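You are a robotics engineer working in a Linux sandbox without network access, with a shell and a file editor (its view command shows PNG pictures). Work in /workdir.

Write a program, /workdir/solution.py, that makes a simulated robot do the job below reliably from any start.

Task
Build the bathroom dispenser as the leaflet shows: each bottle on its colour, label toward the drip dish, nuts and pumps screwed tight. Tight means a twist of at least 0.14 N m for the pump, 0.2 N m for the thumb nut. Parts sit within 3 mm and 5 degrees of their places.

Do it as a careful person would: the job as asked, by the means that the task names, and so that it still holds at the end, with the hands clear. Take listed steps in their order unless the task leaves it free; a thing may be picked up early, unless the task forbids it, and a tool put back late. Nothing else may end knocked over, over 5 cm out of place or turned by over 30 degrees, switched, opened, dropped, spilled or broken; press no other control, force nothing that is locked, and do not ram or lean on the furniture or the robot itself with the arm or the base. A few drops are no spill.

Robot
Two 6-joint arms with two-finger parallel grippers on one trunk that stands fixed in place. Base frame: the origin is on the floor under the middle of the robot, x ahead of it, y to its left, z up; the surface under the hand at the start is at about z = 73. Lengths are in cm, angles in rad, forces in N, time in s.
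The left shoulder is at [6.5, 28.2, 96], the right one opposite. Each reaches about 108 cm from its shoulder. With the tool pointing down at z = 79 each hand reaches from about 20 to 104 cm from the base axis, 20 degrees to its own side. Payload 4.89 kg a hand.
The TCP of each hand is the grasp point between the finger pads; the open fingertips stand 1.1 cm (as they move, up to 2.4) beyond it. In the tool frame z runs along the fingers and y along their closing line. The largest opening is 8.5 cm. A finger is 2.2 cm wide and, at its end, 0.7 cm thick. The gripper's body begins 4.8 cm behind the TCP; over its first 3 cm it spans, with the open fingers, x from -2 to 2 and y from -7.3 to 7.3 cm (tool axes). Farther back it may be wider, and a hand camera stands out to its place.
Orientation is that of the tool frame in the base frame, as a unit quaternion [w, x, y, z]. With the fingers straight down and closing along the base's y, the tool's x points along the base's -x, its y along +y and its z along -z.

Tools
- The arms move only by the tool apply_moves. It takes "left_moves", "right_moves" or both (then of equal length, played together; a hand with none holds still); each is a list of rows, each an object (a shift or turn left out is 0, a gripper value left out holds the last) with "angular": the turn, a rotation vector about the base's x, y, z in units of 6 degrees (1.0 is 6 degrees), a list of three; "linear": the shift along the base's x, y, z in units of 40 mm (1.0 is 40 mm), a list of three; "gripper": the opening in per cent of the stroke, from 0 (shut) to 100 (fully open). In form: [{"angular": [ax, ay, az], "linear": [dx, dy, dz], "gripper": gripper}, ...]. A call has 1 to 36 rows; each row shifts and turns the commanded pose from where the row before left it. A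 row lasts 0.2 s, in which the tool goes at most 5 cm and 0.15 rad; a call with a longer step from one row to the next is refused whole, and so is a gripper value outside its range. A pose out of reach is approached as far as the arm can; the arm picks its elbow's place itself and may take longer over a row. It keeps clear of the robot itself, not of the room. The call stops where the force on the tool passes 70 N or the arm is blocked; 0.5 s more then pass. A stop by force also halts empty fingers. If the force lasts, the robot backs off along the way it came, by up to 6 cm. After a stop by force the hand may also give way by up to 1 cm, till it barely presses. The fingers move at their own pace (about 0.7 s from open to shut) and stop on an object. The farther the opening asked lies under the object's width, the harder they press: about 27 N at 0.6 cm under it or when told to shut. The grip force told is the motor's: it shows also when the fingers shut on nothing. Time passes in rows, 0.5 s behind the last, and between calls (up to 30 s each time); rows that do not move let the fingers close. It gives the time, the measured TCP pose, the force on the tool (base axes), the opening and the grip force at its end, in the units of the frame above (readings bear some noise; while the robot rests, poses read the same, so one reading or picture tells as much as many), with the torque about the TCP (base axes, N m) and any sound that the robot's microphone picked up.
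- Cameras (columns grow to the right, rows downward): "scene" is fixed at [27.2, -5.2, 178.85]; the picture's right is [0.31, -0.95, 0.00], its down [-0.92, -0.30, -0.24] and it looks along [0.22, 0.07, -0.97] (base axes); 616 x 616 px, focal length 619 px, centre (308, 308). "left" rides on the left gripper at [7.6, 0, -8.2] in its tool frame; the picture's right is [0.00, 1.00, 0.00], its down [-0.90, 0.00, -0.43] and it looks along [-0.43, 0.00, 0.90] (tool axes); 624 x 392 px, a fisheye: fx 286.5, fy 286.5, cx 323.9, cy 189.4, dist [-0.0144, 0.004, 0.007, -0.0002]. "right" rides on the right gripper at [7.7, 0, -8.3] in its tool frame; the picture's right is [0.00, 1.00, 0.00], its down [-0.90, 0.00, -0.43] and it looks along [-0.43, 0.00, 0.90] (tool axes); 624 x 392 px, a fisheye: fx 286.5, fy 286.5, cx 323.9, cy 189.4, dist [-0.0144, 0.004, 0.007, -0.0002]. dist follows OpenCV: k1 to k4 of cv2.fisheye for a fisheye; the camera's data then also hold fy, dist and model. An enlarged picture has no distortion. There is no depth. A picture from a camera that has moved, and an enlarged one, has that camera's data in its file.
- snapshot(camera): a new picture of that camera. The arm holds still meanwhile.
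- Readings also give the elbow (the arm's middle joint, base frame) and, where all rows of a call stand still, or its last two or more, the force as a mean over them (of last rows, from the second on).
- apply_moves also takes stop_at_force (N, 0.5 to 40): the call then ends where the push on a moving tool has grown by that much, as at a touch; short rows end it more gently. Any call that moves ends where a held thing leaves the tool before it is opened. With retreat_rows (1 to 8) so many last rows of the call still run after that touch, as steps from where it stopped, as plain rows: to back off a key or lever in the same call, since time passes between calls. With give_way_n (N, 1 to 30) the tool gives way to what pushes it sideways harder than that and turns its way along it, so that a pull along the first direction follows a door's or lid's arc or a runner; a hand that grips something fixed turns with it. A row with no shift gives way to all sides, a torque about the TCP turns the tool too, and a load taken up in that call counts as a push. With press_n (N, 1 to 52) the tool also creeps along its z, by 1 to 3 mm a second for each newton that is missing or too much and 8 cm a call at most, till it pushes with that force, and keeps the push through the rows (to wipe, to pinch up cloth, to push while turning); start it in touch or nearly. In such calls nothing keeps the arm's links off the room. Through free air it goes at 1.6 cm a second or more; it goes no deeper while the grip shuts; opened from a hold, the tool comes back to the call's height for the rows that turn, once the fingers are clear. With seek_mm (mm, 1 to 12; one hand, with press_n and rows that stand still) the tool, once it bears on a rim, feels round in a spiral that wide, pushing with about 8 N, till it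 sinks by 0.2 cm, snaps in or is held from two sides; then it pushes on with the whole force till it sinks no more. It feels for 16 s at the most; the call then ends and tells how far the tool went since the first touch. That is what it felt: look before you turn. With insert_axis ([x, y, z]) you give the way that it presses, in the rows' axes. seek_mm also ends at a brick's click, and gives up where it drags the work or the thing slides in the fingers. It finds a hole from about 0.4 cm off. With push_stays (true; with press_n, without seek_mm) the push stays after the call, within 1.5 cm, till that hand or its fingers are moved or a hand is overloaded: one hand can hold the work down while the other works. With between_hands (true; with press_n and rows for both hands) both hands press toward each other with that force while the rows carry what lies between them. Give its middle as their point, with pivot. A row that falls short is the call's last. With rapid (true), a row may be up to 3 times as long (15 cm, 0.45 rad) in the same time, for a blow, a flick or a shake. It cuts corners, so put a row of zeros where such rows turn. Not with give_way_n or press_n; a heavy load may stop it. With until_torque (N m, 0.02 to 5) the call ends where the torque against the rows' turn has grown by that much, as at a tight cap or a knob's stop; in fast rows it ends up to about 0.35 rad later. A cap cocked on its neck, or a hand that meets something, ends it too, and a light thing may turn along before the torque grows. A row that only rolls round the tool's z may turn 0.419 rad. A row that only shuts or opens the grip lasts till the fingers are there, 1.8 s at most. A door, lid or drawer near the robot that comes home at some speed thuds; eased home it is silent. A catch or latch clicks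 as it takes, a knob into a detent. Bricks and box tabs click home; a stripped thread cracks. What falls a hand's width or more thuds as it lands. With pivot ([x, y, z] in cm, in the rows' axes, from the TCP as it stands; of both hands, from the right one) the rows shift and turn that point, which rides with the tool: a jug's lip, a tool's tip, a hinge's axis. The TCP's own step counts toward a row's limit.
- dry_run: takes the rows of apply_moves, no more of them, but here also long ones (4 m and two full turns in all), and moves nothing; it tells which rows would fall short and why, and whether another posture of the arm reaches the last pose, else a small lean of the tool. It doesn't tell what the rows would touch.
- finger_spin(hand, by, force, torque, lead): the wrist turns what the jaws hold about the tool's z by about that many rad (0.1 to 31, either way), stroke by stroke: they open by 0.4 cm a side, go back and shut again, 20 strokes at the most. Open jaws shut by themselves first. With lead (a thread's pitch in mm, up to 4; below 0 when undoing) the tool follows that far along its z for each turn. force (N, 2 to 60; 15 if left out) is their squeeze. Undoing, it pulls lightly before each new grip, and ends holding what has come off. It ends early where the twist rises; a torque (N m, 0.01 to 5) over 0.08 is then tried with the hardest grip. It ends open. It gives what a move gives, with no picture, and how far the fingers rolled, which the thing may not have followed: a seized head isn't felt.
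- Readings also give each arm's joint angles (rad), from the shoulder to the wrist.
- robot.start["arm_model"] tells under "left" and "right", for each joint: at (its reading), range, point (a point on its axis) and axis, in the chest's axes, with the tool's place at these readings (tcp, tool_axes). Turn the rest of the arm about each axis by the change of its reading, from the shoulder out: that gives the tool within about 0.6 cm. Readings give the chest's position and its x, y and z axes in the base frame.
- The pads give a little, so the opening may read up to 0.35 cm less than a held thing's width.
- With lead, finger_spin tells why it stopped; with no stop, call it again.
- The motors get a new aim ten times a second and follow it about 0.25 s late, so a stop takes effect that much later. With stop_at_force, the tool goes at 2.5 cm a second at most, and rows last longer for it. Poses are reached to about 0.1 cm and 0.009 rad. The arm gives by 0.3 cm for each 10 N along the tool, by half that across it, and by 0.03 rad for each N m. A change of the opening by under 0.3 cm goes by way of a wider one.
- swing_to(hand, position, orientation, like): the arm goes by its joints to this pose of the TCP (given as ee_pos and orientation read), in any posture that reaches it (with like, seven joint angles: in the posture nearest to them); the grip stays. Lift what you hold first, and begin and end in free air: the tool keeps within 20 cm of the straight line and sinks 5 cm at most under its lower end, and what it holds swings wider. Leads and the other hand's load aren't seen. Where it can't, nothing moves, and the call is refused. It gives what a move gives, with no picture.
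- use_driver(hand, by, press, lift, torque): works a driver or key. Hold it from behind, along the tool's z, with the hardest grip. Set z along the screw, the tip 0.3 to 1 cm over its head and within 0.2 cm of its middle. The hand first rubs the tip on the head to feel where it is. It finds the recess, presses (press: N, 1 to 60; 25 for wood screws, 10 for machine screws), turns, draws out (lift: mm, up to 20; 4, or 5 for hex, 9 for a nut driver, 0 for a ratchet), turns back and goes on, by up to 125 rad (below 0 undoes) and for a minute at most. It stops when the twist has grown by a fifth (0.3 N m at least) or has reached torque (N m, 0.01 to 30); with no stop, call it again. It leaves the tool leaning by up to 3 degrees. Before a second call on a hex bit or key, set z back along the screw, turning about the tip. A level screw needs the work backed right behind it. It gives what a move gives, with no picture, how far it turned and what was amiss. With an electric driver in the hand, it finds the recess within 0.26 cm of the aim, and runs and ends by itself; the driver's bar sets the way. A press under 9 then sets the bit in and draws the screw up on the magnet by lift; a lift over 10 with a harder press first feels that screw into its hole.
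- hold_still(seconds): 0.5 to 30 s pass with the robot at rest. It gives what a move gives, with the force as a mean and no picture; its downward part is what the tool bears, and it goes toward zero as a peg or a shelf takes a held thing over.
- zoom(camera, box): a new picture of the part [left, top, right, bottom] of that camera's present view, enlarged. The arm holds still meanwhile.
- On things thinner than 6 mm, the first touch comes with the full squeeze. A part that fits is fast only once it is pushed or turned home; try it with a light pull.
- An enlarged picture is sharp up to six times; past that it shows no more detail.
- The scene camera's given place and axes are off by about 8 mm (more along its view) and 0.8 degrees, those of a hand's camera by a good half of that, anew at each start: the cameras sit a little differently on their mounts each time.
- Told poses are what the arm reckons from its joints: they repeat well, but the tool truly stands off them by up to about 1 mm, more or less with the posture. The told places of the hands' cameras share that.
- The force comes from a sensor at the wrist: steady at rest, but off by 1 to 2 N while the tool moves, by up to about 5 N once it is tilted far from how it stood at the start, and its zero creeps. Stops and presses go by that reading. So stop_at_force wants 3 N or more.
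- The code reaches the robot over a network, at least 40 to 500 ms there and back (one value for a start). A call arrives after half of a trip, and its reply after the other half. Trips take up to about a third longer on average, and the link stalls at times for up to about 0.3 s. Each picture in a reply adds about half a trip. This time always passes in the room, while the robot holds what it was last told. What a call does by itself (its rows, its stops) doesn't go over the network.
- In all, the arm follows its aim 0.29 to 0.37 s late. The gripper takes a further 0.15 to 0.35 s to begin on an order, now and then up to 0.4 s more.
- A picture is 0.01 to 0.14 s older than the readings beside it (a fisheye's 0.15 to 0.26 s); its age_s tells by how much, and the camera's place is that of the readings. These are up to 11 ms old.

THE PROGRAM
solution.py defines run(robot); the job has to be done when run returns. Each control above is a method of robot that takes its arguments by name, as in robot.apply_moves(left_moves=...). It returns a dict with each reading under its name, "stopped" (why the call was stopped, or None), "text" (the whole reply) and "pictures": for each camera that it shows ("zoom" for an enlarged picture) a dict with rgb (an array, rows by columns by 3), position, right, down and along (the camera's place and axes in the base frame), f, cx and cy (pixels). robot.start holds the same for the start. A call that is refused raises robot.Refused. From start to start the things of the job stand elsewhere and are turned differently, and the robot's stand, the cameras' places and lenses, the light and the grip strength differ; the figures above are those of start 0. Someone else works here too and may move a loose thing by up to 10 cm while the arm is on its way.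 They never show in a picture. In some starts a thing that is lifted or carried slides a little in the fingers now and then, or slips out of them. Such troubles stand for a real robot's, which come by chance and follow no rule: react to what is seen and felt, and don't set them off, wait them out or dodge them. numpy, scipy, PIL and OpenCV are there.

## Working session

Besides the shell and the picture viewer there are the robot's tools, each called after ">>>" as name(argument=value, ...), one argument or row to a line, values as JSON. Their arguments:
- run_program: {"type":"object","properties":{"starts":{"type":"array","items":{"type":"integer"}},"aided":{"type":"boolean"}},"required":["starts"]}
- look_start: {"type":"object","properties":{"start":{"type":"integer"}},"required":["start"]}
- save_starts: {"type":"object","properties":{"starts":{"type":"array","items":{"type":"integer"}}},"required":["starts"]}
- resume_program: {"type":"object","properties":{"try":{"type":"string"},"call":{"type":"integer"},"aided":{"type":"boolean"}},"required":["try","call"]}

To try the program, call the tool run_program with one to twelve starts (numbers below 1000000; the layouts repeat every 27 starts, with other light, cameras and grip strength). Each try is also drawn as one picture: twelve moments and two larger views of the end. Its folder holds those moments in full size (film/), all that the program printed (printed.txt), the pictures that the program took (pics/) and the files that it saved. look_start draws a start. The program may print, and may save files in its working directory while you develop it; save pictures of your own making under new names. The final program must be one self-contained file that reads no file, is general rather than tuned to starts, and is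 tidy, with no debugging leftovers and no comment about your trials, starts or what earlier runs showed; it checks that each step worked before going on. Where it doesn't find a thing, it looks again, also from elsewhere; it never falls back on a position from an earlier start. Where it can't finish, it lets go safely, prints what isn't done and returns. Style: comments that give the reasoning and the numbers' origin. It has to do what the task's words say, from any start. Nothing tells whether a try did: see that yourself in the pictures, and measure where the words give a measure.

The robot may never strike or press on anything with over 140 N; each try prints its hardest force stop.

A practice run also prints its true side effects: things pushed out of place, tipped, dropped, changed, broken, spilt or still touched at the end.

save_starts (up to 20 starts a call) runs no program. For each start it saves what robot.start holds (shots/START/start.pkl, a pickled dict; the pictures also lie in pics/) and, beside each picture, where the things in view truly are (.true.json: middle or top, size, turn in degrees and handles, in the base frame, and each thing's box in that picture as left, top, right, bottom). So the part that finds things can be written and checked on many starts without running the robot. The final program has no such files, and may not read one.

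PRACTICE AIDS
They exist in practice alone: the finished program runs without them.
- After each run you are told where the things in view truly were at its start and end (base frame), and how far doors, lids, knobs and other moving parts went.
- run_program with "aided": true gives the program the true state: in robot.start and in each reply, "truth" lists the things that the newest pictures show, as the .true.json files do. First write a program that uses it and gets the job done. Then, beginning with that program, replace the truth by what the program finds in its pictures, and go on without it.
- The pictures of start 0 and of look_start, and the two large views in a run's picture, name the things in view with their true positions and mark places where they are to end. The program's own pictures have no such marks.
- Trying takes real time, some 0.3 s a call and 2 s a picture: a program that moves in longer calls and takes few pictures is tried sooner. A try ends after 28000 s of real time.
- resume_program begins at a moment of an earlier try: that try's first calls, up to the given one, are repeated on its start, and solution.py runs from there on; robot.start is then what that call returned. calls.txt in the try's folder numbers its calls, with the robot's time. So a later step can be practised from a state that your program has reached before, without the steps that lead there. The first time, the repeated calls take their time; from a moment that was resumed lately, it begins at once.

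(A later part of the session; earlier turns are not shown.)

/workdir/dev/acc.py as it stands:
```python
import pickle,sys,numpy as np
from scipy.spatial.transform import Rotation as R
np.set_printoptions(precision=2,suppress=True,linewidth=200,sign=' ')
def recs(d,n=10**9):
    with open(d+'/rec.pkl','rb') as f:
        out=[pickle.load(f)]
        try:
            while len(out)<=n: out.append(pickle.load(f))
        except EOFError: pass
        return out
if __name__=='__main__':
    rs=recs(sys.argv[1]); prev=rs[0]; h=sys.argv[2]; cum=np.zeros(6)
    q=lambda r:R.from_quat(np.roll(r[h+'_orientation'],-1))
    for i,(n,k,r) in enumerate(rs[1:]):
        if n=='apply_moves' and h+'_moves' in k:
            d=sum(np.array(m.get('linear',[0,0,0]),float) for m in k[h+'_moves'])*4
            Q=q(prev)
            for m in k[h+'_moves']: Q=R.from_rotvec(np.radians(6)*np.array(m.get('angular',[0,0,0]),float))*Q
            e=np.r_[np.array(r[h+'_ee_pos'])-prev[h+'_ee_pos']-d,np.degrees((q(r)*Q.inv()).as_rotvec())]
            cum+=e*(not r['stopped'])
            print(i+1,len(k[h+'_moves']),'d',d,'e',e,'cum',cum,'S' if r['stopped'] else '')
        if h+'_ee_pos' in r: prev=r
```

```bash
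cd /workdir; cat src/e_find.py
```

```text
# ----------------------------------------------------------------------------
# Finding things
# ----------------------------------------------------------------------------
class Overhead:
    """Several views laid over each other on level planes: what truly lies at a plane's
    height falls together there, and all else smears out."""

    CELL = 0.2

    def __init__(self, views, low, high):
        self.views, self.low = views, np.array(low[:2], float)
        self.size = np.ceil((np.array(high[:2]) - self.low) / self.CELL).astype(int)
        self.fields = [self.level_edges(view) for view in views]
        self.layers = {}

    @staticmethod
    def level_edges(view):
        """Each edge as twice the heading that it would have if it were level."""
        angle, strength = view.gradient()
        v, u = np.indices(angle.shape, np.float32)
        c, s = np.cos(angle), np.sin(angle)
        normal = np.dstack([c, s, -(c * (u - view.centre[0]) + s * (v - view.centre[1])) / view.f])
        nx, ny = np.moveaxis(normal @ view.T[:2, :3].T, 2, 0)
        field = np.dstack([ny * ny - nx * nx, -2 * nx * ny]) * (strength / (nx * nx + ny * ny + 1e-9))[..., None]
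        return cv2.GaussianBlur(field.astype(np.float32), (0, 0), 1.5)

    def merge(self, images, z):
        """The mean of one image for each view on the plane at height z."""
        total, count = 0, 0.5  # the half counts against what one view alone claims
        for view, image in zip(self.views, images):
            H = view.homography(np.r_[self.low, z], self.CELL)
            warped = cv2.warpPerspective(np.dstack([image, view.free]), H, tuple(self.size),
                                         flags=cv2.INTER_LINEAR | cv2.WARP_INVERSE_MAP)
            total, count = total + warped[..., :-1], count + warped[..., -1:]
        return total / count

    def layer(self, z):
        if z not in self.layers:
            self.layers[z] = self.merge(self.fields, z)
        return self.layers[z]

    def peaks(self, score, apart, count):
        """The highest local maxima of a map, as (row, column)."""
        width = 2 * int(apart / self.CELL) + 1
        found = np.argwhere((score >= cv2.dilate(score, np.ones((width, width)))) & (score > 0.01))
        return found[np.argsort(-score[tuple(found.T)])[:count]]

    def place(self, peak):
        return self.low + self.CELL * peak[::-1]

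    def candidates(self, shape, rest, yaws, others, count):
        """The likeliest poses of a shape that rests like `rest`, turned to a yaw within a range."""
        P, tangent = carry(rest, shape.edges[:, :3]), shape.edges[:, 3:6] @ rest[:3, :3].T
        P = P + shape.edges[:, 6:] * unit(np.cross(tangent, EZ))
        keep = np.hypot(tangent[:, 0], tangent[:, 1]) > 0.4
        for solid in shape.at(rest):
            keep &= ~solid.hides(rest[:3, 3] + 1000 * EZ, P, 0.05) | (solid.distance(P + 0.3 * EZ) > 0.1)
        chosen = np.random.default_rng(0).permutation(np.flatnonzero(keep))[:90]
        P, twice = P[chosen], 2 * np.arctan2(tangent[chosen, 1], tangent[chosen, 0])
        radius = np.linalg.norm(P[:, :2], axis=1).max()
        pad = int(radius / self.CELL) + 2
        heights = np.round(P[:, 2] / 0.4) * 0.4
        layers = {z: cv2.split(cv2.copyMakeBorder(self.layer(z), *[pad] * 4, cv2.BORDER_CONSTANT))
                  for z in set(heights)}
        (w, h), best, best_yaw = self.size, np.zeros(self.size[::-1], np.float32), 0
        # In one step of yaw the farthest edge moves by 0.4 cm.
        for yaw in np.linspace(*yaws, int(np.radians(yaws[1] - yaws[0]) * radius / 0.4) + 1):
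            cells = np.rint(P[:, :2] @ turn(EZ, yaw)[:2, :2].T / self.CELL).astype(int) + pad
            score = np.zeros((h, w), np.float32)
            for (i, j), z, a in zip(cells, heights, twice + 2 * np.radians(yaw)):
                for channel, weight in zip(layers[z], (np.cos(a), np.sin(a))):
                    cv2.scaleAdd(channel[j:j + h, i:i + w], weight / len(P), score, score)
            best_yaw, best = np.where(score > best, yaw, best_yaw), np.maximum(score, best)
        poses = [upright(*self.place(peak), 0, best_yaw[tuple(peak)]) @ rest
                 for peak in self.peaks(best, 1.0, count + 25)]
        return [T for T in poses if not overlaps(shape, T, others)][:count]

    def bare_places(self, table, things):
        """Places 2 cm apart, and whether the table shows there with no edge, gap or strange thing."""
        places = np.c_[self.low + grid(*[np.arange(0, n * self.CELL, 2.0) for n in self.size])]
        places = np.c_[places, np.full(len(places), table)]
        plain, count = np.zeros(len(places)), np.zeros(len(places))
        for view in self.views:
            seen = view.sees(places + 0.2 * EZ, things, border=8)
            if seen.any():
                tone = view.read(view.tone, view.project(places[seen])[0]) - view.arm.grey
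                plain[seen] += (np.ptp(tone, axis=1) < 0.25) & (tone[:, 1] > -0.55)
                count += seen
        # Where a known part stands there is table too, once the part is gone.
        covered = clearance(places[:, None], things) < 1.5
        return places, covered | (plain > 0.7 * count)


class FallSearch(Overhead):
    """A part that has fallen may lie anyhow on anything. Poses are drawn by lot, let down till
    they touch, and rated by their colour and by the edges that no known part explains; the best
    climb to their peaks."""

    CELL, LAYERS = 0.3, 64

    def __init__(self, kind, views, low, high, parts, solids, table):
        super().__init__(views, low, high)
        self.shape = kind.shape
        self.origin, self.random = np.r_[self.low, table], np.random.default_rng(0)
        for view, field in zip(views, self.fields):
            for part in parts:
                uv, depth = view.project(outline(part.shape, part.T, view)[0])
                for point, radius in zip(np.rint(uv).astype(int).tolist(), 0.25 * view.f / depth):
                    cv2.circle(field, point, int(radius), (0, 0), -1)
        layers = [self.merge(self.fields, table + k * self.CELL) for k in range(self.LAYERS)]
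        self.volumes = {blur: np.stack([cv2.GaussianBlur(layer, (0, 0), blur / self.CELL) for layer in layers])
                        for blur in (0.5, 0.2)}
        masks = [np.float32(view.fresh * kind.looks_like(colours(view.tone - view.arm.grey))) for view in views]
        self.colour = np.stack([self.merge(masks, table + k * self.CELL)[..., 0] for k in range(self.LAYERS)])
        self.relief = np.full(self.size[::-1], table, np.float32)
        points = np.vstack([solid.skin(self.CELL) for solid in solids])
        np.maximum.at(self.relief, self.cells(points)[1:], points[:, 2])
        self.relief = cv2.erode(self.relief, np.ones((3, 3)))  # a part may lean right against a wall
        # Most poses are drawn where the views agree on an edge.
        odds = (np.linalg.norm(self.volumes[0.2], axis=3) * self.colour).max(0) ** 3
        self.odds = cv2.GaussianBlur(odds, (0, 0), 1 / self.CELL)

    def cells(self, points):
        index = np.clip((points - self.origin) / self.CELL + 0.5, 0, np.r_[self.size, self.LAYERS] - 1).astype(int)
        return index[..., 2], index[..., 1], index[..., 0]

    def float_height(self, poses, skin):
        """How far each pose is above what lies under it."""
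        points = carry_all(poses, skin)
        return (points[..., 2] - self.relief[self.cells(points)[1:]]).min(1)

    def rate(self, poses, edges, skin, blur):
        tangent = edges[:, 3:6] @ np.swapaxes(poses[:, :3, :3], 1, 2)
        x, y = tangent[..., 0], tangent[..., 1]
        points = carry_all(poses, edges[:, :3]) + edges[:, 6:] * unit(np.stack([y, -x, 0 * x], -1))
        values = self.volumes[blur][self.cells(points)]
        colour = self.colour[self.cells(carry_all(poses, skin))].mean(1)
        return (values[..., 0] * (x * x - y * y) + values[..., 1] * 2 * x * y).mean(1) * colour ** 3

    def draw(self, n):
        """Poses with any face up, most of them nearly level."""
        lean = self.random.normal(size=(n, 3)) * (1, 1, 0) * self.random.choice((0, 0.1, 0.5), (n, 1))
        R = (Rotation.from_rotvec(lean) * Rotation.from_rotvec(np.outer(self.random.uniform(0, 2 * np.pi, n), EZ))
             * Rotation.create_group("O")[self.random.integers(24, size=n)]).as_matrix()
        odds = self.odds.ravel().astype(float) + 1e-9
        row, column = np.divmod(self.random.choice(len(odds), n, p=odds / odds.sum()), self.size[0])
        middles = self.origin + self.CELL * np.c_[column, row, 0 * row]
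        return poses_from(middles - R @ self.shape.middle, R)

    def guesses(self, count):
        shape = self.shape
        edges, skin = self.random.permutation(shape.edges)[:70], self.random.permutation(shape.skin(1.5))[:50]
        best = []
        for _ in range(40):
            poses = self.draw(10000)
            poses[:, 2, 3] -= self.float_height(poses, skin)
            best.append(poses[np.argsort(-self.rate(poses, edges[:40], skin[:20], 0.5))[:8]])
        poses = np.concatenate(best)
        for scatter, blur in [(0.5, 0.5)] * 2 + [(0.3, 0.5)] * 2 + [(0.25, 0.2)] * 3 + [(0.12, 0.2)] * 3:
            tries = poses.repeat(30, 0)
            steps = self.random.normal(0, scatter, (len(tries), 6)) * (np.arange(len(tries)) % 30 > 0)[:, None]
            # A part turns about its long axis more freely than across it.
            R = tries[:, :3, :3] @ Rotation.from_rotvec(steps[:, :3] / shape.levers).as_matrix()
            tries = poses_from(carry_all(tries, shape.middle[None])[:, 0] + steps[:, 3:] - R @ shape.middle, R)
            astray = np.maximum(np.abs(self.float_height(tries, skin)) - 0.6, 0)
            rating = self.rate(tries, edges, skin, blur) / (1 + astray)
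            chosen = 30 * np.arange(len(poses)) + rating.reshape(-1, 30).argmax(1)
            poses, rating = tries[chosen], rating[chosen]
        found, middles = [], carry_all(poses, shape.middle[None])[:, 0]
        for i in np.argsort(-rating):
            if all(np.linalg.norm(middles[i] - middles[j]) > 0.5 + 0.12 * shape.radius for j in found):
                found.append(i)
        return list(poses[found[:count]])


def fit_fallen(shape, T, views, others):
    """Fit a part with all six freedoms, in each pose that its outline could be taken for."""
    if shape is PUMP:
        return fit_pump(T, views, others)
    turns = [np.eye(3)] if shape in (BAR, SLEEVE) else [np.eye(3), turn(EX, 180), turn(EY, 180)]
    if shape is NUT:  # it is about as tall as wide
        turns += [turn(EZ, spin) @ turn(EY, 90) for spin in range(0, 360, 45)]
    starts = [T @ shape.turned(R) for R in turns]
    if shape is BAR:  # its holes repeat
        starts += [T @ pose(y * EY) for y in (POCKET_Y[0], POCKET_Y[2])]
    fits = [fit_near(shape, start, views, (3, 3, 3, 0.3, 0.3, 0.3),
                     [(0, 0, 0, 0.4, 0.4, 0.5), (8, 8, 0, 0.1, 0.1, 0.2)], others) for start in starts]
    return max(fits, key=lambda found: merit(shape, found[0], views, others))


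def depths(shape, T, solids):
    """How far the points of a shape's surface are from other things; below 0 if inside them."""
    points = shape.skin(0.8)
    points = carry(T, points[points[:, 2] > -0.1])  # a pump's tube may well be inside its rack
    return clearance(points[:, None], solids, far=1.0)


def overlaps(shape, T, solids):
    """Whether a good share of the shape would lie in or right on other things."""
    return (depths(shape, T, solids) < 0.05).mean() > 0.45


def best_views(shape, T, views, others=(), count=6):
    """The views that show most of the shape, and largest."""
    points = carry(T, shape.edges[::max(1, len(shape.edges) // 24), :3])
    near = [s for s in others if s.distance(T[:3, 3]) < 25]
    worth = np.array([view.sees(points, near).mean() ** 2 * view.f / np.linalg.norm(view.eye - T[:3, 3])
                      for view in views])
    return [views[i] for i in np.argsort(-worth)[:count] if worth[i] > 0.15 * worth.max()]


def colours(tones):
    """From tones less the table's: log of red and of blue over green, and log brightness."""
    r, g, b = np.moveaxis(tones, -1, 0)
    return np.stack([r - g, b - g, (r + g + b) / 3], -1)


def colour_at(points, views, solids=()):
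    """The median colour of surface points."""
    tones = []
    for view in views:
        seen = view.sees(points)
        for solid in solids:
            if seen.any():
                seen[seen] = ~solid.hides(view.eye, points[seen], -0.05)
        if seen.any():
            tones.append(view.read(view.tone, view.project(points[seen])[0]) - view.arm.grey)
    return np.median(colours(np.vstack(tones)), axis=0) if tones else np.full(3, np.nan)


def colour_of(shape, T, views, others=()):
    # A pump is known by its collar; its tube is pale.
    points = shape.solids[0].skin(0.5) if shape is PUMP else shape.skin(0.6)
    return colour_at(carry(T, points), views, [*shape.at(T), *others])


def label_evidence(T, views, others):
    """For the four sides of a bottle, from -x on round z: how much print each shows (nan if unseen)."""
    patch = grid([-2.32], span(1.7, 0.1), 5.5 + span(3.3, 0.1))
    evidence = np.full(4, np.nan)
    for side in range(4):
        face = T @ upright(0, 0, 0, 90 * side)
        points, marks = carry(face, patch), []
        for view in views:
            sight = view.eye - points.mean(0)
            facing = -unit(sight) @ face[:3, 0]
            sharpness = facing * view.f / np.linalg.norm(sight)
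            # The print needs some 4 px per cm across the slant.
            if facing > 0.25 and sharpness > 4 and view.sees(points[::23], others).mean() > 0.95:
                tone = view.read(view.tone, view.project(points)[0]).reshape(35, -1, 3).mean(2)
                fine = cv2.GaussianBlur(tone, (0, 0), 1.0) - cv2.GaussianBlur(tone, (0, 0), 4.0)
                marks.append((sharpness, np.abs(fine[5:-5, 8:-8]).mean()))
        if marks:
            evidence[side] = np.median([mark for _, mark in sorted(marks)[-3:]])
    return evidence


class PumpSearch:
    """Pumps come to rest in any attitude, so they are sought in space: first a black lump,
    then the direction in which a tube leaves it, then the spout."""

    TUBE = np.outer(np.linspace(-8.3, -1.0, 8), EZ)
    BODY = np.array([(0, 0, 0.5), (0, 0, 1.3), (0, 0, 3.5), (0, 0, 4.1)])

    def __init__(self, overhead, table):
        self.overhead, self.table, self.maps = overhead, table, {}
        self.random = np.random.default_rng(0)
        lumps = []
        for view in overhead.views:
            px = view.f / max(view.eye[2] - table, 15)  # pixels per cm, roughly
            tone = view.tone - view.arm.grey
            # The black plastic is under 0.45 of the table's brightness in every channel.
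            dark = np.clip((-0.55 - tone.max(2)) / 0.25, 0, 1).astype(np.float32) * view.free
            angle, strength = view.gradient()
            lines = np.dstack([-np.cos(2 * angle), -np.sin(2 * angle)]) * strength[..., None]
            # A tube is a narrow streak, paler than the ground on both its sides.
            width = 2 * int(0.5 * px) + 1
            streak = cv2.morphologyEx(tone.min(2), cv2.MORPH_TOPHAT,
                                      cv2.getStructuringElement(cv2.MORPH_ELLIPSE, (width, width)))
            streak = cv2.dilate(np.clip(streak / 0.1 - 0.3, 0, 1) * (1 - dark), np.ones((5, 5)))
            self.maps[view] = np.dstack([
                cv2.GaussianBlur(dark, (0, 0), 0.25 * px),
                cv2.GaussianBlur(lines * streak[..., None], (0, 0), 0.25 * px),
                view.free]).astype(np.float32)
            small, large = (cv2.GaussianBlur(dark, (0, 0), r * px) for r in (0.8, 2.5))
            lumps.append(np.maximum(small - large, 0) * view.free)
        heights = table + np.arange(1.0, 16, 1.0)
        stack = np.array([overhead.merge(lumps, z)[..., 0] for z in heights])
        self.seeds = [np.r_[overhead.place(peak), heights[stack[:, peak[0], peak[1]].argmax()]]
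                      for peak in overhead.peaks(stack.max(0), 1.5, 30)]

    def rate(self, poses, views):
        points = carry_all(poses, np.vstack([self.TUBE, self.BODY]))
        n = len(self.TUBE)
        total, count = 0, 0.3
        for view in views:
            uv = view.project(points)[0]
            values = view.read(self.maps[view], uv, cv2.BORDER_CONSTANT)
            d = uv[:, n - 1] - uv[:, 0]
            twice = 2 * np.arctan2(d[:, 1], d[:, 0])[:, None]
            tube = values[:, :n, 1] * np.cos(twice) + values[:, :n, 2] * np.sin(twice)
            total = total + np.c_[np.minimum(2.5 * tube, 1), values[:, n:, 0]]
            count = count + values[..., 3]
        mean = total / count
        sunk = np.maximum(self.table - points[:, 0, 2], 0)
        return mean[:, :n].mean(1) * mean[:, n:].mean(1) ** 2 - sunk

    def poses(self, middles, axes, along):
        """Poses whose axis passes through each middle, which lies `along` above the collar's rim."""
        z = unit(axes)
        x = unit(np.cross(z, (0.53, 0.71, 0.46)))
        return poses_from(middles - along * z, np.stack([x, np.cross(z, x), z], 2))

    def guess(self, seed, views):
        """The best pose near a lump, by a random search that closes in, and its rating."""
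        n = 3000
        poses = self.poses(seed + self.random.normal(0, 0.3, (n, 3)), self.random.normal(size=(n, 3)),
                           self.random.uniform(0.5, 3.8, (n, 1)))
        for scatter in (0.5, 0.35, 0.2, 0.1):
            best = poses[np.argsort(-self.rate(poses, views))[:12]].repeat(40, 0)
            n = len(best)
            poses = self.poses(best[:, :3, 3] + self.random.normal(0, scatter, (n, 3)),
                               best[:, :3, 2] + self.random.normal(0, scatter / 6, (n, 3)), 0)
        rating = self.rate(poses, views)
        return poses[rating.argmax()], rating.max()

    def guesses(self, others):
        """Poses and ratings for all the lumps, the best first."""
        found = []
        for seed in self.seeds:
            views = [view for view in self.overhead.views if view.sees(seed[None] + 0.8 * EZ, others)[0]]
            views.sort(key=lambda view: np.linalg.norm(view.eye - seed))
            if len(views) > 1 and clearance(seed[None, None], others)[0] > 0.3:
                found.append(self.guess(seed, views[:7]))
        return sorted(found, key=lambda guess: -guess[1])


def turn_spout(T, views, others):
    """The pump turned about its axis to where the pictures show the spout."""
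    def borne_out(spin):
        scans = scan_all(SPOUT, T @ upright(0, 0, 0, spin), views, 0.3, others)
        return sum((scan.match(np.zeros(scan.count), 0.12)[1] - 0.3).sum() for scan in scans)

    return T @ upright(0, 0, 0, max(range(0, 360, 8), key=borne_out))


def fit_pump(T, views, others):
    for search in ((5, 5, 0, 0.2, 0.2, 0.8), (1.5, 1.5, 0, 0.2, 0.2, 0.2)):
        T, _ = fit(PUMP_BODY, T, views, (4, 4, 0, 0.4, 0.4, 0.5), search, others, T[:3, :3])
    T = turn_spout(T, views, others)
    return fit(PUMP, T, views, (2, 2, 8, 0.2, 0.2, 0.2), None, others, T[:3, :3])


def calibrate(base, views, arms):
    """Find both cameras' mounts and both arms' offsets from views of the base; return its pose.

    The base is fitted in each view alone, which tells which edges of that picture are its
    outline. One base pose and the arms' errors then have to explain all these edges.
    """
    # The base's shift and yaw; then for each arm the errors that the robot's description gives.
    prior = np.r_[5, 5, 2, 0.1, np.tile([0.02] * 3 + [1.0] * 3 + [0.07] * 3, 2)]

    def apply(x):
        for arm, errors in zip(arms, x[4:].reshape(2, 9)):
            arm.mount, arm.offset = nudged(np.eye(4), errors[:6]), errors[6:].copy()
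        return nudged(base, np.r_[0, 0, x[3], x[:3]])

    def misfit(x):
        T = apply(x)
        return np.concatenate([((view.project(carry(T, marks))[0] - uv) * weights).sum(1)
                               for view, marks, uv, weights in seen] + [x / prior])

    x = np.zeros(len(prior))
    for search in ((0, 0, 0, 1.6, 1.6, 1.6), (0, 0, 0, 0.6, 0.6, 0), (0, 0, 0, 0.4, 0.4, 0), None):
        T, seen = apply(x), []
        for view in views:
            F, share = fit(BASE, T, [view], np.ones(6), search)
            scan = Scan(BASE, F, view, 0.2)
            if share > 0.4 and scan.count > 400:
                offset, trust = scan.match(np.zeros(scan.count), 0.05)
                # Neighbouring samples share their errors, so each counts as 4 px off.
                seen.append((view, carry(inverse(F), scan.P), view.project(scan.P)[0] + offset[:, None] * scan.across,
                             np.sqrt(trust)[:, None] * scan.across / 4))
        x = least_squares(misfit, x, loss="soft_l1", x_scale=prior).x
    if any(sum(view.arm is arm for view, *_ in seen) < 4 for arm in arms):
        raise Trouble("the cameras did not see enough of the base")
    return apply(x)
```

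```bash
cd /workdir; cat dev/replay.py dev/ld.py dev/zs.py; for r in 1 16 19 22 23 25; do grep -B1 -A1 "stop_at_force': 5}" runs/026_start$r/log.txt | grep -v stop_at_force | grep " n1 " | sed 's/.*\(\[[0-9]*\]\) .* F/\1 F/' | tr '\n' ' ' | cut -c1-500; echo; done
```

```text
"""python3 dev/replay.py runs/NNN [calls] : run solution.py offline on the recorded replies (log in /tmp/replay/log.txt)"""
import sys,os
def replay(d,n=10**6,src='/workdir/solution.py',pre=None,**kw):
    d=os.path.abspath(d); G={'REPLAY':(d,n),**kw}; cwd=os.getcwd()
    w=f'/tmp/replay/{os.path.basename(d)}'; os.makedirs(w,exist_ok=True); os.chdir(w)
    exec(compile(open(src).read(),src,'exec'),G); G['REPLAY']=(d,n)
    class Fake:
        start=None
        class Refused(Exception): pass
        def __getattr__(s,n): raise G['_End']()
    S=G['Scene']; init=S.__init__
    def keep(self,r): G['SC']=self; init(self,r)
    S.__init__=keep
    if pre: pre(G)
    G['run'](Fake()); os.chdir(cwd); G['_log']=None; return G
if __name__=='__main__': replay(sys.argv[1],*map(int,sys.argv[2:]))
import sys,pickle; sys.path.insert(0,'dev')
import numpy as np
import glob; G={}; exec(compile(''.join(open(f).read() for f in sorted(glob.glob('src/*.py')))+open('dev/wrap.py').read(),'all','exec'),G)
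def load(run,n):
    from acc import recs
    rs=recs(run); d=pickle.load(open(f'{run}/state{n}.pkl','rb')); G['VERBOSE']=0
    class Rb: start=d['start']
    class REC: pass
    G['REC']=REC; sc=G['Scene'](Rb); G['_load'](sc,f'{run}/state{n}.pkl'); sc.readings=[r for _,_,r in rs[1:n+1] if 'left_ee_pos' in r][-1]
    return sc
import sys; sys.path.insert(0,'dev')
from acc import *
import cv2
rs=recs(sys.argv[1]); ims=[cv2.imdecode(rs[int(i)][2]['pictures']['zoom']['rgb'],1)[...,::-1] for i in sys.argv[2:]]
ims=[cv2.resize(i,(416,416),interpolation=cv2.INTER_AREA) for i in ims]
cv2.imwrite('dev/v.png',np.hstack(ims))
[299] F[-0.1, 0.2, -0.5] Tz-0.01 op2.67/22.7  [332] F[-0.5, 0.3, -1.0] Tz0.0 op2.6/22.7  [394] F[-1.0, 0.1, -0.5] Tz-0.36 op3.25/22.1  [396] F[-0.5, -0.3, -1.0] Tz0.03 op3.25/22.8  [397] F[-0.1, 0.0, -0.7] Tz0.02 op3.25/22.7  [399] F[-0.4, -0.2, -1.3] Tz0.03 op3.25/22.8  [444] F[-1.4, -0.2, -0.2] Tz-0.2 op3.25/23.0  [446] F[-1.0, -0.1, -0.9] Tz0.02 op3.25/22.4  [447] F[-0.6, -0.2, -0.5] Tz0.03 op3.25/22.1  [507] F[0.6, 0.7, -0.4] Tz-0.31 op3.29/22.2  [509] F[-0.2, 0.1, -0.5] Tz0.05 op3.29/22.3  

[330] F[4.0, -0.1, -0.5] Tz0.02 op2.64/35.9  [363] F[-2.3, -3.7, 0.7] Tz-0.01 op2.64/35.9  [418] F[-1.2, -0.5, 0.7] Tz-0.62 op3.23/35.7  [420] F[0.6, -0.9, 3.0] Tz0.0 op3.27/35.9  [421] F[0.2, -1.1, 3.6] Tz-0.02 op3.23/35.5  [469] F[1.5, 0.6, 1.1] Tz-0.49 op3.27/35.5  [471] F[0.5, -0.5, 1.2] Tz0.0 op3.27/35.8  [472] F[0.6, -0.6, 0.8] Tz-0.02 op3.27/35.6  [474] F[0.3, -1.1, 0.3] Tz-0.02 op3.27/36.2  [521] F[2.2, -1.6, 0.5] Tz-0.47 op3.23/36.5  [523] F[1.0, -2.2, 0.7] Tz0.0 op3.23/35.8  [524] F[0.

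[266] F[1.1, 4.5, -0.7] Tz-0.01 op2.65/28.0  [340] F[-4.1, 2.3, 1.0] Tz-0.02 op2.67/27.4  [394] F[-1.7, -0.1, 1.2] Tz-0.46 op3.28/27.9  [396] F[-1.3, -0.5, 1.3] Tz-0.01 op3.28/27.9  [397] F[-1.5, -0.4, 1.1] Tz0.0 op3.28/27.5  [446] F[1.0, -0.1, 0.4] Tz-0.46 op3.28/27.4  [448] F[-0.1, -1.0, 1.4] Tz0.02 op3.28/27.9  [449] F[0.0, -0.9, 0.3] Tz0.02 op3.28/27.8  [509] F[-1.9, -2.4, 0.6] Tz-0.53 op3.28/27.8  [511] F[-1.5, -0.1, 0.3] Tz-0.02 op3.28/27.8  [512] F[-1.9, -0.3, 0.3] Tz-0.02 op3.28/27.9  

[186] F[-1.3, -1.0, -0.3] Tz0.0 op2.64/21.3  [231] F[0.4, 0.3, 0.7] Tz-0.02 op2.6/22.2  [306] F[-0.6, -0.1, 0.7] Tz-0.4 op3.28/21.8  [308] F[-0.6, -0.6, 0.0] Tz-0.01 op3.28/21.8  [309] F[-0.3, -0.5, -0.1] Tz-0.01 op3.28/22.1  [358] F[1.9, 1.1, -0.3] Tz-0.35 op3.28/21.9  [360] F[1.0, 0.3, 0.8] Tz0.0 op3.28/22.0  [361] F[0.7, 0.5, 0.1] Tz0.0 op3.28/21.1  [420] F[0.0, 0.6, -0.1] Tz-0.4 op3.28/21.4  [422] F[-0.9, -0.6, 0.6] Tz0.0 op3.28/22.0  [423] F[-0.5, -0.5, -0.2] Tz-0.01 op3.28/22.2  

[192] F[-0.2, 0.3, -0.4] Tz0.0 op2.67/40.9  [225] F[1.0, 3.6, 0.0] Tz-0.01 op2.61/40.6  [280] F[1.0, 1.1, -0.1] Tz-0.52 op3.27/41.3  [282] F[-0.2, 0.2, 0.1] Tz0.0 op3.27/41.4  [283] F[0.7, 0.5, 0.3] Tz-0.51 op3.23/40.4  [285] F[0.7, 0.1, 0.1] Tz-0.01 op3.23/41.1  [286] F[0.4, 0.7, 0.3] Tz-0.01 op3.23/40.6  [340] F[-0.3, 0.8, -0.2] Tz-0.47 op3.27/40.7  [342] F[0.2, 0.5, 0.0] Tz0.02 op3.27/40.7  [343] F[-0.1, 0.5, -0.4] Tz0.02 op3.27/40.5  [404] F[0.0, 1.6, 0.0] Tz-0.47 op3.27/40.5  [406] F[-0.1, 

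[194] F[2.2, 2.5, 1.1] Tz0.02 op2.58/42.6  [226] F[4.5, 5.7, -0.5] Tz-0.01 op2.65/42.9  [292] F[-1.6, 0.9, 0.5] Tz-0.5 op3.23/42.4  [294] F[-0.9, 0.5, 0.3] Tz-0.02 op3.23/42.8  [295] F[-1.8, 0.4, 0.0] Tz-0.02 op3.23/43.0  [342] F[-2.1, 3.3, 0.5] Tz-0.37 op3.23/42.9  [344] F[-1.0, 1.5, -0.4] Tz0.0 op3.23/43.0  [345] F[-1.6, 1.4, -0.1] Tz-0.01 op3.23/42.6  [402] F[0.4, -0.1, 0.6] Tz-0.5 op3.26/43.0  [404] F[1.6, -0.3, 0.7] Tz-0.02 op3.26/42.8  [405] F[0.6, -1.1, 0.9] Tz-0.02 op3.26/42.9  
```

```bash
cd /workdir; python3 dev/zs.py runs/026_start5 333 334 347 348; cat src/c_fit.py
```

```text
# ----------------------------------------------------------------------------
# Pictures, and fitting a model's edges to them
# ----------------------------------------------------------------------------
class View:
    """One enlarged (hence undistorted) picture of a hand camera."""

    def __init__(self, picture, arm):
        # On a log scale an edge is as strong in shade as in full light; the offset keeps
        # the grain of black areas down.
        self.tone = cv2.GaussianBlur(np.log(np.ascontiguousarray(picture["rgb"], np.float32) + 25), (0, 0), 1.0)
        self.f, self.centre = picture["f"], np.array([picture["cx"], picture["cy"]])
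        self.told = pose(picture["position"], frame(np.array(picture["along"], float),
                                                    np.array(picture["right"], float)))
        self.arm = arm  # it holds the calibration, which so reaches earlier views too
        self.hand = []  # the robot's solids that may be in the way
        self.tool = None  # where the hand stood
        self.fresh = None  # if set, only the edges within this mask count

    @property
    def T(self):
        return shifted(self.told @ self.arm.mount, self.arm.offset)

    @property
    def eye(self):
        return self.T[:3, 3]

    def project(self, points):
        T = self.T
        X = (points - T[:3, 3]) @ T[:3, :3]
        depth = np.maximum(X[..., 2], 1e-3)
        return self.centre + self.f * X[..., :2] / depth[..., None], depth

    def sees(self, points, solids=(), border=3):
        uv, depth = self.project(points)
        seen = (depth > 2) & (uv > border).all(1) & (uv < np.array(self.tone.shape[1::-1]) - border).all(1)
        # Other things count as a little larger, since they are known less well.
        for solid in (*self.hand, *solids):
            if seen.any():
                seen[seen] = ~solid.hides(self.eye, points[seen], 0.12)
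        return seen

    def homography(self, origin, step=1.0):
        """From steps along x and y, on the level plane through the origin, to pixels."""
        K = np.array([[self.f, 0, self.centre[0]], [0, self.f, self.centre[1]], [0, 0, 1]])
        return K @ self.T[:3, :3].T @ np.c_[step * EX, step * EY, origin - self.eye]

    def silhouette(self, solids):
        mask = np.zeros(self.tone.shape[:2], np.uint8)
        for solid in solids:
            uv, depth = self.project(solid.skin(2.0))
            if (depth > 1).any():
                hull = cv2.convexHull(np.clip(uv[depth > 1], -5000, 5000).astype(np.int32))
                cv2.fillConvexPoly(mask, hull, 1)
        return cv2.dilate(mask, np.ones((9, 9)))

    def free(self):
        """1 where the robot's own hands do not fill the picture."""
        return 1 - self.silhouette(self.hand)

    def changes_since(self, earlier, table, solids):
        """This view with only those edges that differ from an earlier picture from the same
        place, or that lie on the solids."""
        H = earlier.homography(table * EZ) @ np.linalg.inv(self.homography(table * EZ))
        old = cv2.warpPerspective(earlier.tone, H, self.tone.shape[1::-1], borderMode=cv2.BORDER_REPLICATE,
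                                  flags=cv2.INTER_LINEAR | cv2.WARP_INVERSE_MAP)
        new = self.tone - np.median(self.tone - old, axis=(0, 1))
        # The hand comes back to within 1 mm, so what stands tall may shift by 2 px.
        near = np.ones((5, 5))
        excess = np.maximum(new - cv2.dilate(old, near), cv2.erode(old, near) - new).max(2)
        view = copy.copy(self)
        view.fresh = cv2.dilate((excess > 0.05).astype(np.uint8), np.ones((9, 9))) | self.silhouette(solids)
        return view

    def gradient(self):
        """Direction (rad) and strength (0 to 1) of the edge at each pixel."""
        gx, gy = (cv2.Sobel(self.tone, cv2.CV_32F, *d) / 8 for d in ((1, 0), (0, 1)))
        a, b = (gx * gx - gy * gy).sum(2), (2 * gx * gy).sum(2)
        square = np.hypot(a, b)
        # Only the crest of an edge counts, or strong edges would be wider than faint ones.
        crest = square / (cv2.dilate(square, np.ones((3, 3))) + 1e-9)
        strength = crest * square / (square + 0.025 ** 2) * self.free
        return np.arctan2(b, a) / 2, strength if self.fresh is None else strength * self.fresh

    def read(self, image, uv, border=cv2.BORDER_REPLICATE):
        uv = np.asarray(uv, np.float32)
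        flat = uv.reshape(-1, 2)
        flat = np.pad(flat, ((0, -len(flat) % 1024), (0, 0))).reshape(-1, 1024, 2)
        out = cv2.remap(image, flat, None, cv2.INTER_LINEAR, borderMode=border)
        return out.reshape(-1, *image.shape[2:])[:uv.size // 2].reshape(uv.shape[:-1] + image.shape[2:])


def outline(shape, T, view, others=()):
    """The points and tangents of the shape's edges that this view should show."""
    P, tangent = carry(T, shape.edges[:, :3]), shape.edges[:, 3:6] @ T[:3, :3].T
    P = P + shape.edges[:, 6:] * unit(np.cross(tangent, P - view.eye))
    seen = view.sees(P, others) & (np.abs((unit(P - view.eye) * tangent).sum(1)) < 0.97)
    for solid in shape.at(T):
        if seen.any():
            seen[seen] = ~solid.hides(view.eye, P[seen], -0.02)
    return P[seen], tangent[seen]


class Scan:
    """Edge strength along short lines across a model's outline in one view.

    Sample i moves along its line by slope[i] . dP pixels when its point moves by dP, so any
    small change of pose can be rated by looking up these lines alone.
    """

    def __init__(self, shape, T, view, reach, others=()):
        self.view = view
        self.P, tangent = outline(shape, T, view, others)
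        self.count = len(self.P)
        if not self.count:
            return
        uv, depth = view.project(self.P)
        along = unit(view.project(self.P + 0.01 * tangent)[0] - uv)
        self.across = across = np.c_[-along[:, 1], along[:, 0]]
        self.slope = np.stack([((view.project(self.P + 0.01 * e)[0] - uv) * across).sum(1) / 0.01
                               for e in np.eye(3)], 1)
        self.scale = view.f / np.median(depth)  # pixels per cm
        self.half = int(reach * self.scale) + 4
        steps = np.arange(-self.half - 1, self.half + 2)
        lines = uv[:, None] + steps[None, :, None] * across[:, None]
        tone = sum(view.read(view.tone, lines + k * along[:, None]) for k in (-2.5, 0, 2.5)) / 3
        slope = np.linalg.norm(tone[:, 2:] - tone[:, :-2], axis=2) / 2
        # Grain gives slopes of about 0.005 per pixel, the faintest true edges about 0.02.
        self.strength = slope ** 2 / (slope ** 2 + 0.02 ** 2)
        if view.fresh is not None:
            self.strength *= view.read(view.fresh, lines[:, 1:-1])
        left, mid, right = slope[:, :-2], slope[:, 1:-1], slope[:, 2:]
        is_peak = (mid > left) & (mid >= right) & (mid > 0.008)
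        vertex = (left - right) / (2 * np.minimum(left - 2 * mid + right, -1e-9))
        self.peaks = np.where(is_peak, steps[2:-2] + vertex, 1e4)
        self.weights = np.where(is_peak, self.strength[:, 1:-1], 0)

    def jacobian(self, origin):
        return np.c_[np.cross(self.P - origin, self.slope), self.slope]

    def rate(self, shifts, blur):
        """The summed edge strength for each row of pixel shifts, with a tolerance of `blur` cm."""
        sigma = max(blur * self.scale, 1.0)
        table = np.pad(self.weights, ((0, 0), (1, 1)))
        soft = table.copy()
        for k in range(1, int(2 * sigma) + 1):
            w = np.exp(-0.5 * (k / sigma) ** 2)
            soft[:, k:] = np.maximum(soft[:, k:], w * table[:, :-k])
            soft[:, :-k] = np.maximum(soft[:, :-k], w * table[:, k:])
        index = np.clip(np.rint(shifts).astype(int) + self.half, 0, 2 * self.half)
        return soft[np.arange(self.count), index].sum(-1)

    def match(self, shift, blur):
        """For each sample the offset of its likeliest edge, and the trust in it."""
        sigma = max(blur * self.scale, 0.8)
        trust = self.weights * np.exp(-0.5 * ((self.peaks - shift[:, None]) / sigma) ** 2)
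        rows, best = np.arange(self.count), trust.argmax(1)
        return np.where(trust[rows, best] > 1e-6, self.peaks[rows, best], shift), trust[rows, best]


def scan_all(shape, T, views, reach, others=()):
    scans = [Scan(shape, T, v, reach, others) for v in views]
    return [s for s in scans if s.count >= 8]


def settle(scans, jacobians, spread, start, blurs):
    """Least squares on the edges, with ever less tolerance, under a prior of this spread."""
    x = np.array(start, float)
    for blur in blurs:
        for _ in range(3):
            A, b = np.diag(1 / spread ** 2), np.zeros(len(x))
            for scan, J in zip(scans, jacobians):
                offset, trust = scan.match(J @ x, blur)
                # Neighbouring samples share their errors, so each counts as 2 px or 1 mm off.
                w = trust / (4 + (0.1 * scan.scale) ** 2)
                A += (J * w[:, None]).T @ J
                b += J.T @ (w * offset)
            x = np.linalg.solve(A, b)
    return x


def support(scans, blur=0.05):
    """The share of the expected outline that the pictures bear out."""
    trust = [s.match(np.zeros(s.count), blur)[1] for s in scans]
    return np.concatenate(trust).mean() if trust else 0.0


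def fit(shape, T, views, spread, search=None, others=(), axes=np.eye(3)):
    """Refine a pose on the views' edges; return it with its support.

    `spread` is how far it may be off: three turns (degrees) and three shifts along `axes`.
    `search` has the same form and gives the ranges that are first tried out in steps.
    """
    to_rad = np.r_[np.full(3, np.pi / 180), np.ones(3)]
    spread = np.maximum(np.asarray(spread, float) * to_rad, 1e-6)
    basis = np.kron(np.eye(2), axes)
    size = np.linalg.norm(shape.edges[:, :3], axis=1).mean()
    lever = np.r_[np.full(3, size), np.ones(3)]
    if search is not None:
        ranges = np.asarray(search, float) * to_rad * lever
        step = 0.08
        while np.prod(2 * np.ceil(ranges / step) + 1) > 12000:
            step *= 1.15
        tries = grid(*[span(r, step) for r in ranges]) / lever
        scans = scan_all(shape, T, views, np.linalg.norm(ranges) + 0.2, others)
        if not scans:
            return T, 0.0
        score = sum(s.rate(tries.astype(np.float32) @ (s.jacobian(T[:3, 3]) @ basis).T.astype(np.float32), 0.6 * step)
                    for s in scans)
        T = nudged(T, basis @ tries[score.argmax()])
    for blurs in ((0.12, 0.07), (0.05, 0.03)):
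        scans = scan_all(shape, T, views, 0.45, others)
        if not scans:
            return T, 0.0
        T = nudged(T, basis @ settle(scans, [s.jacobian(T[:3, 3]) @ basis for s in scans],
                                     spread, np.zeros(6), blurs))
    return T, support(scan_all(shape, T, views, 0.2, others))


def fit_near(shape, T, views, spread, searches, others, axes=np.eye(3)):
    """Fit from the expected pose, and from farther off only where that is clearly better:
    parallel edges, as on a thin wall, are easily taken for each other."""
    best = fit(shape, T, views, spread, None, others, axes)
    for search in searches:
        if best[1] < 0.7:
            far = fit(shape, T, views, spread, search, others, axes)
            best = far if far[1] > best[1] + 0.06 else best
    return best


def merit(shape, T, views, others):
    """Like the support, but summed: of two readings of a picture the one that explains more wins."""
    return sum((scan.match(np.zeros(scan.count), 0.06)[1] - 0.3).sum()
               for scan in scan_all(shape, T, views, 0.2, others))
```

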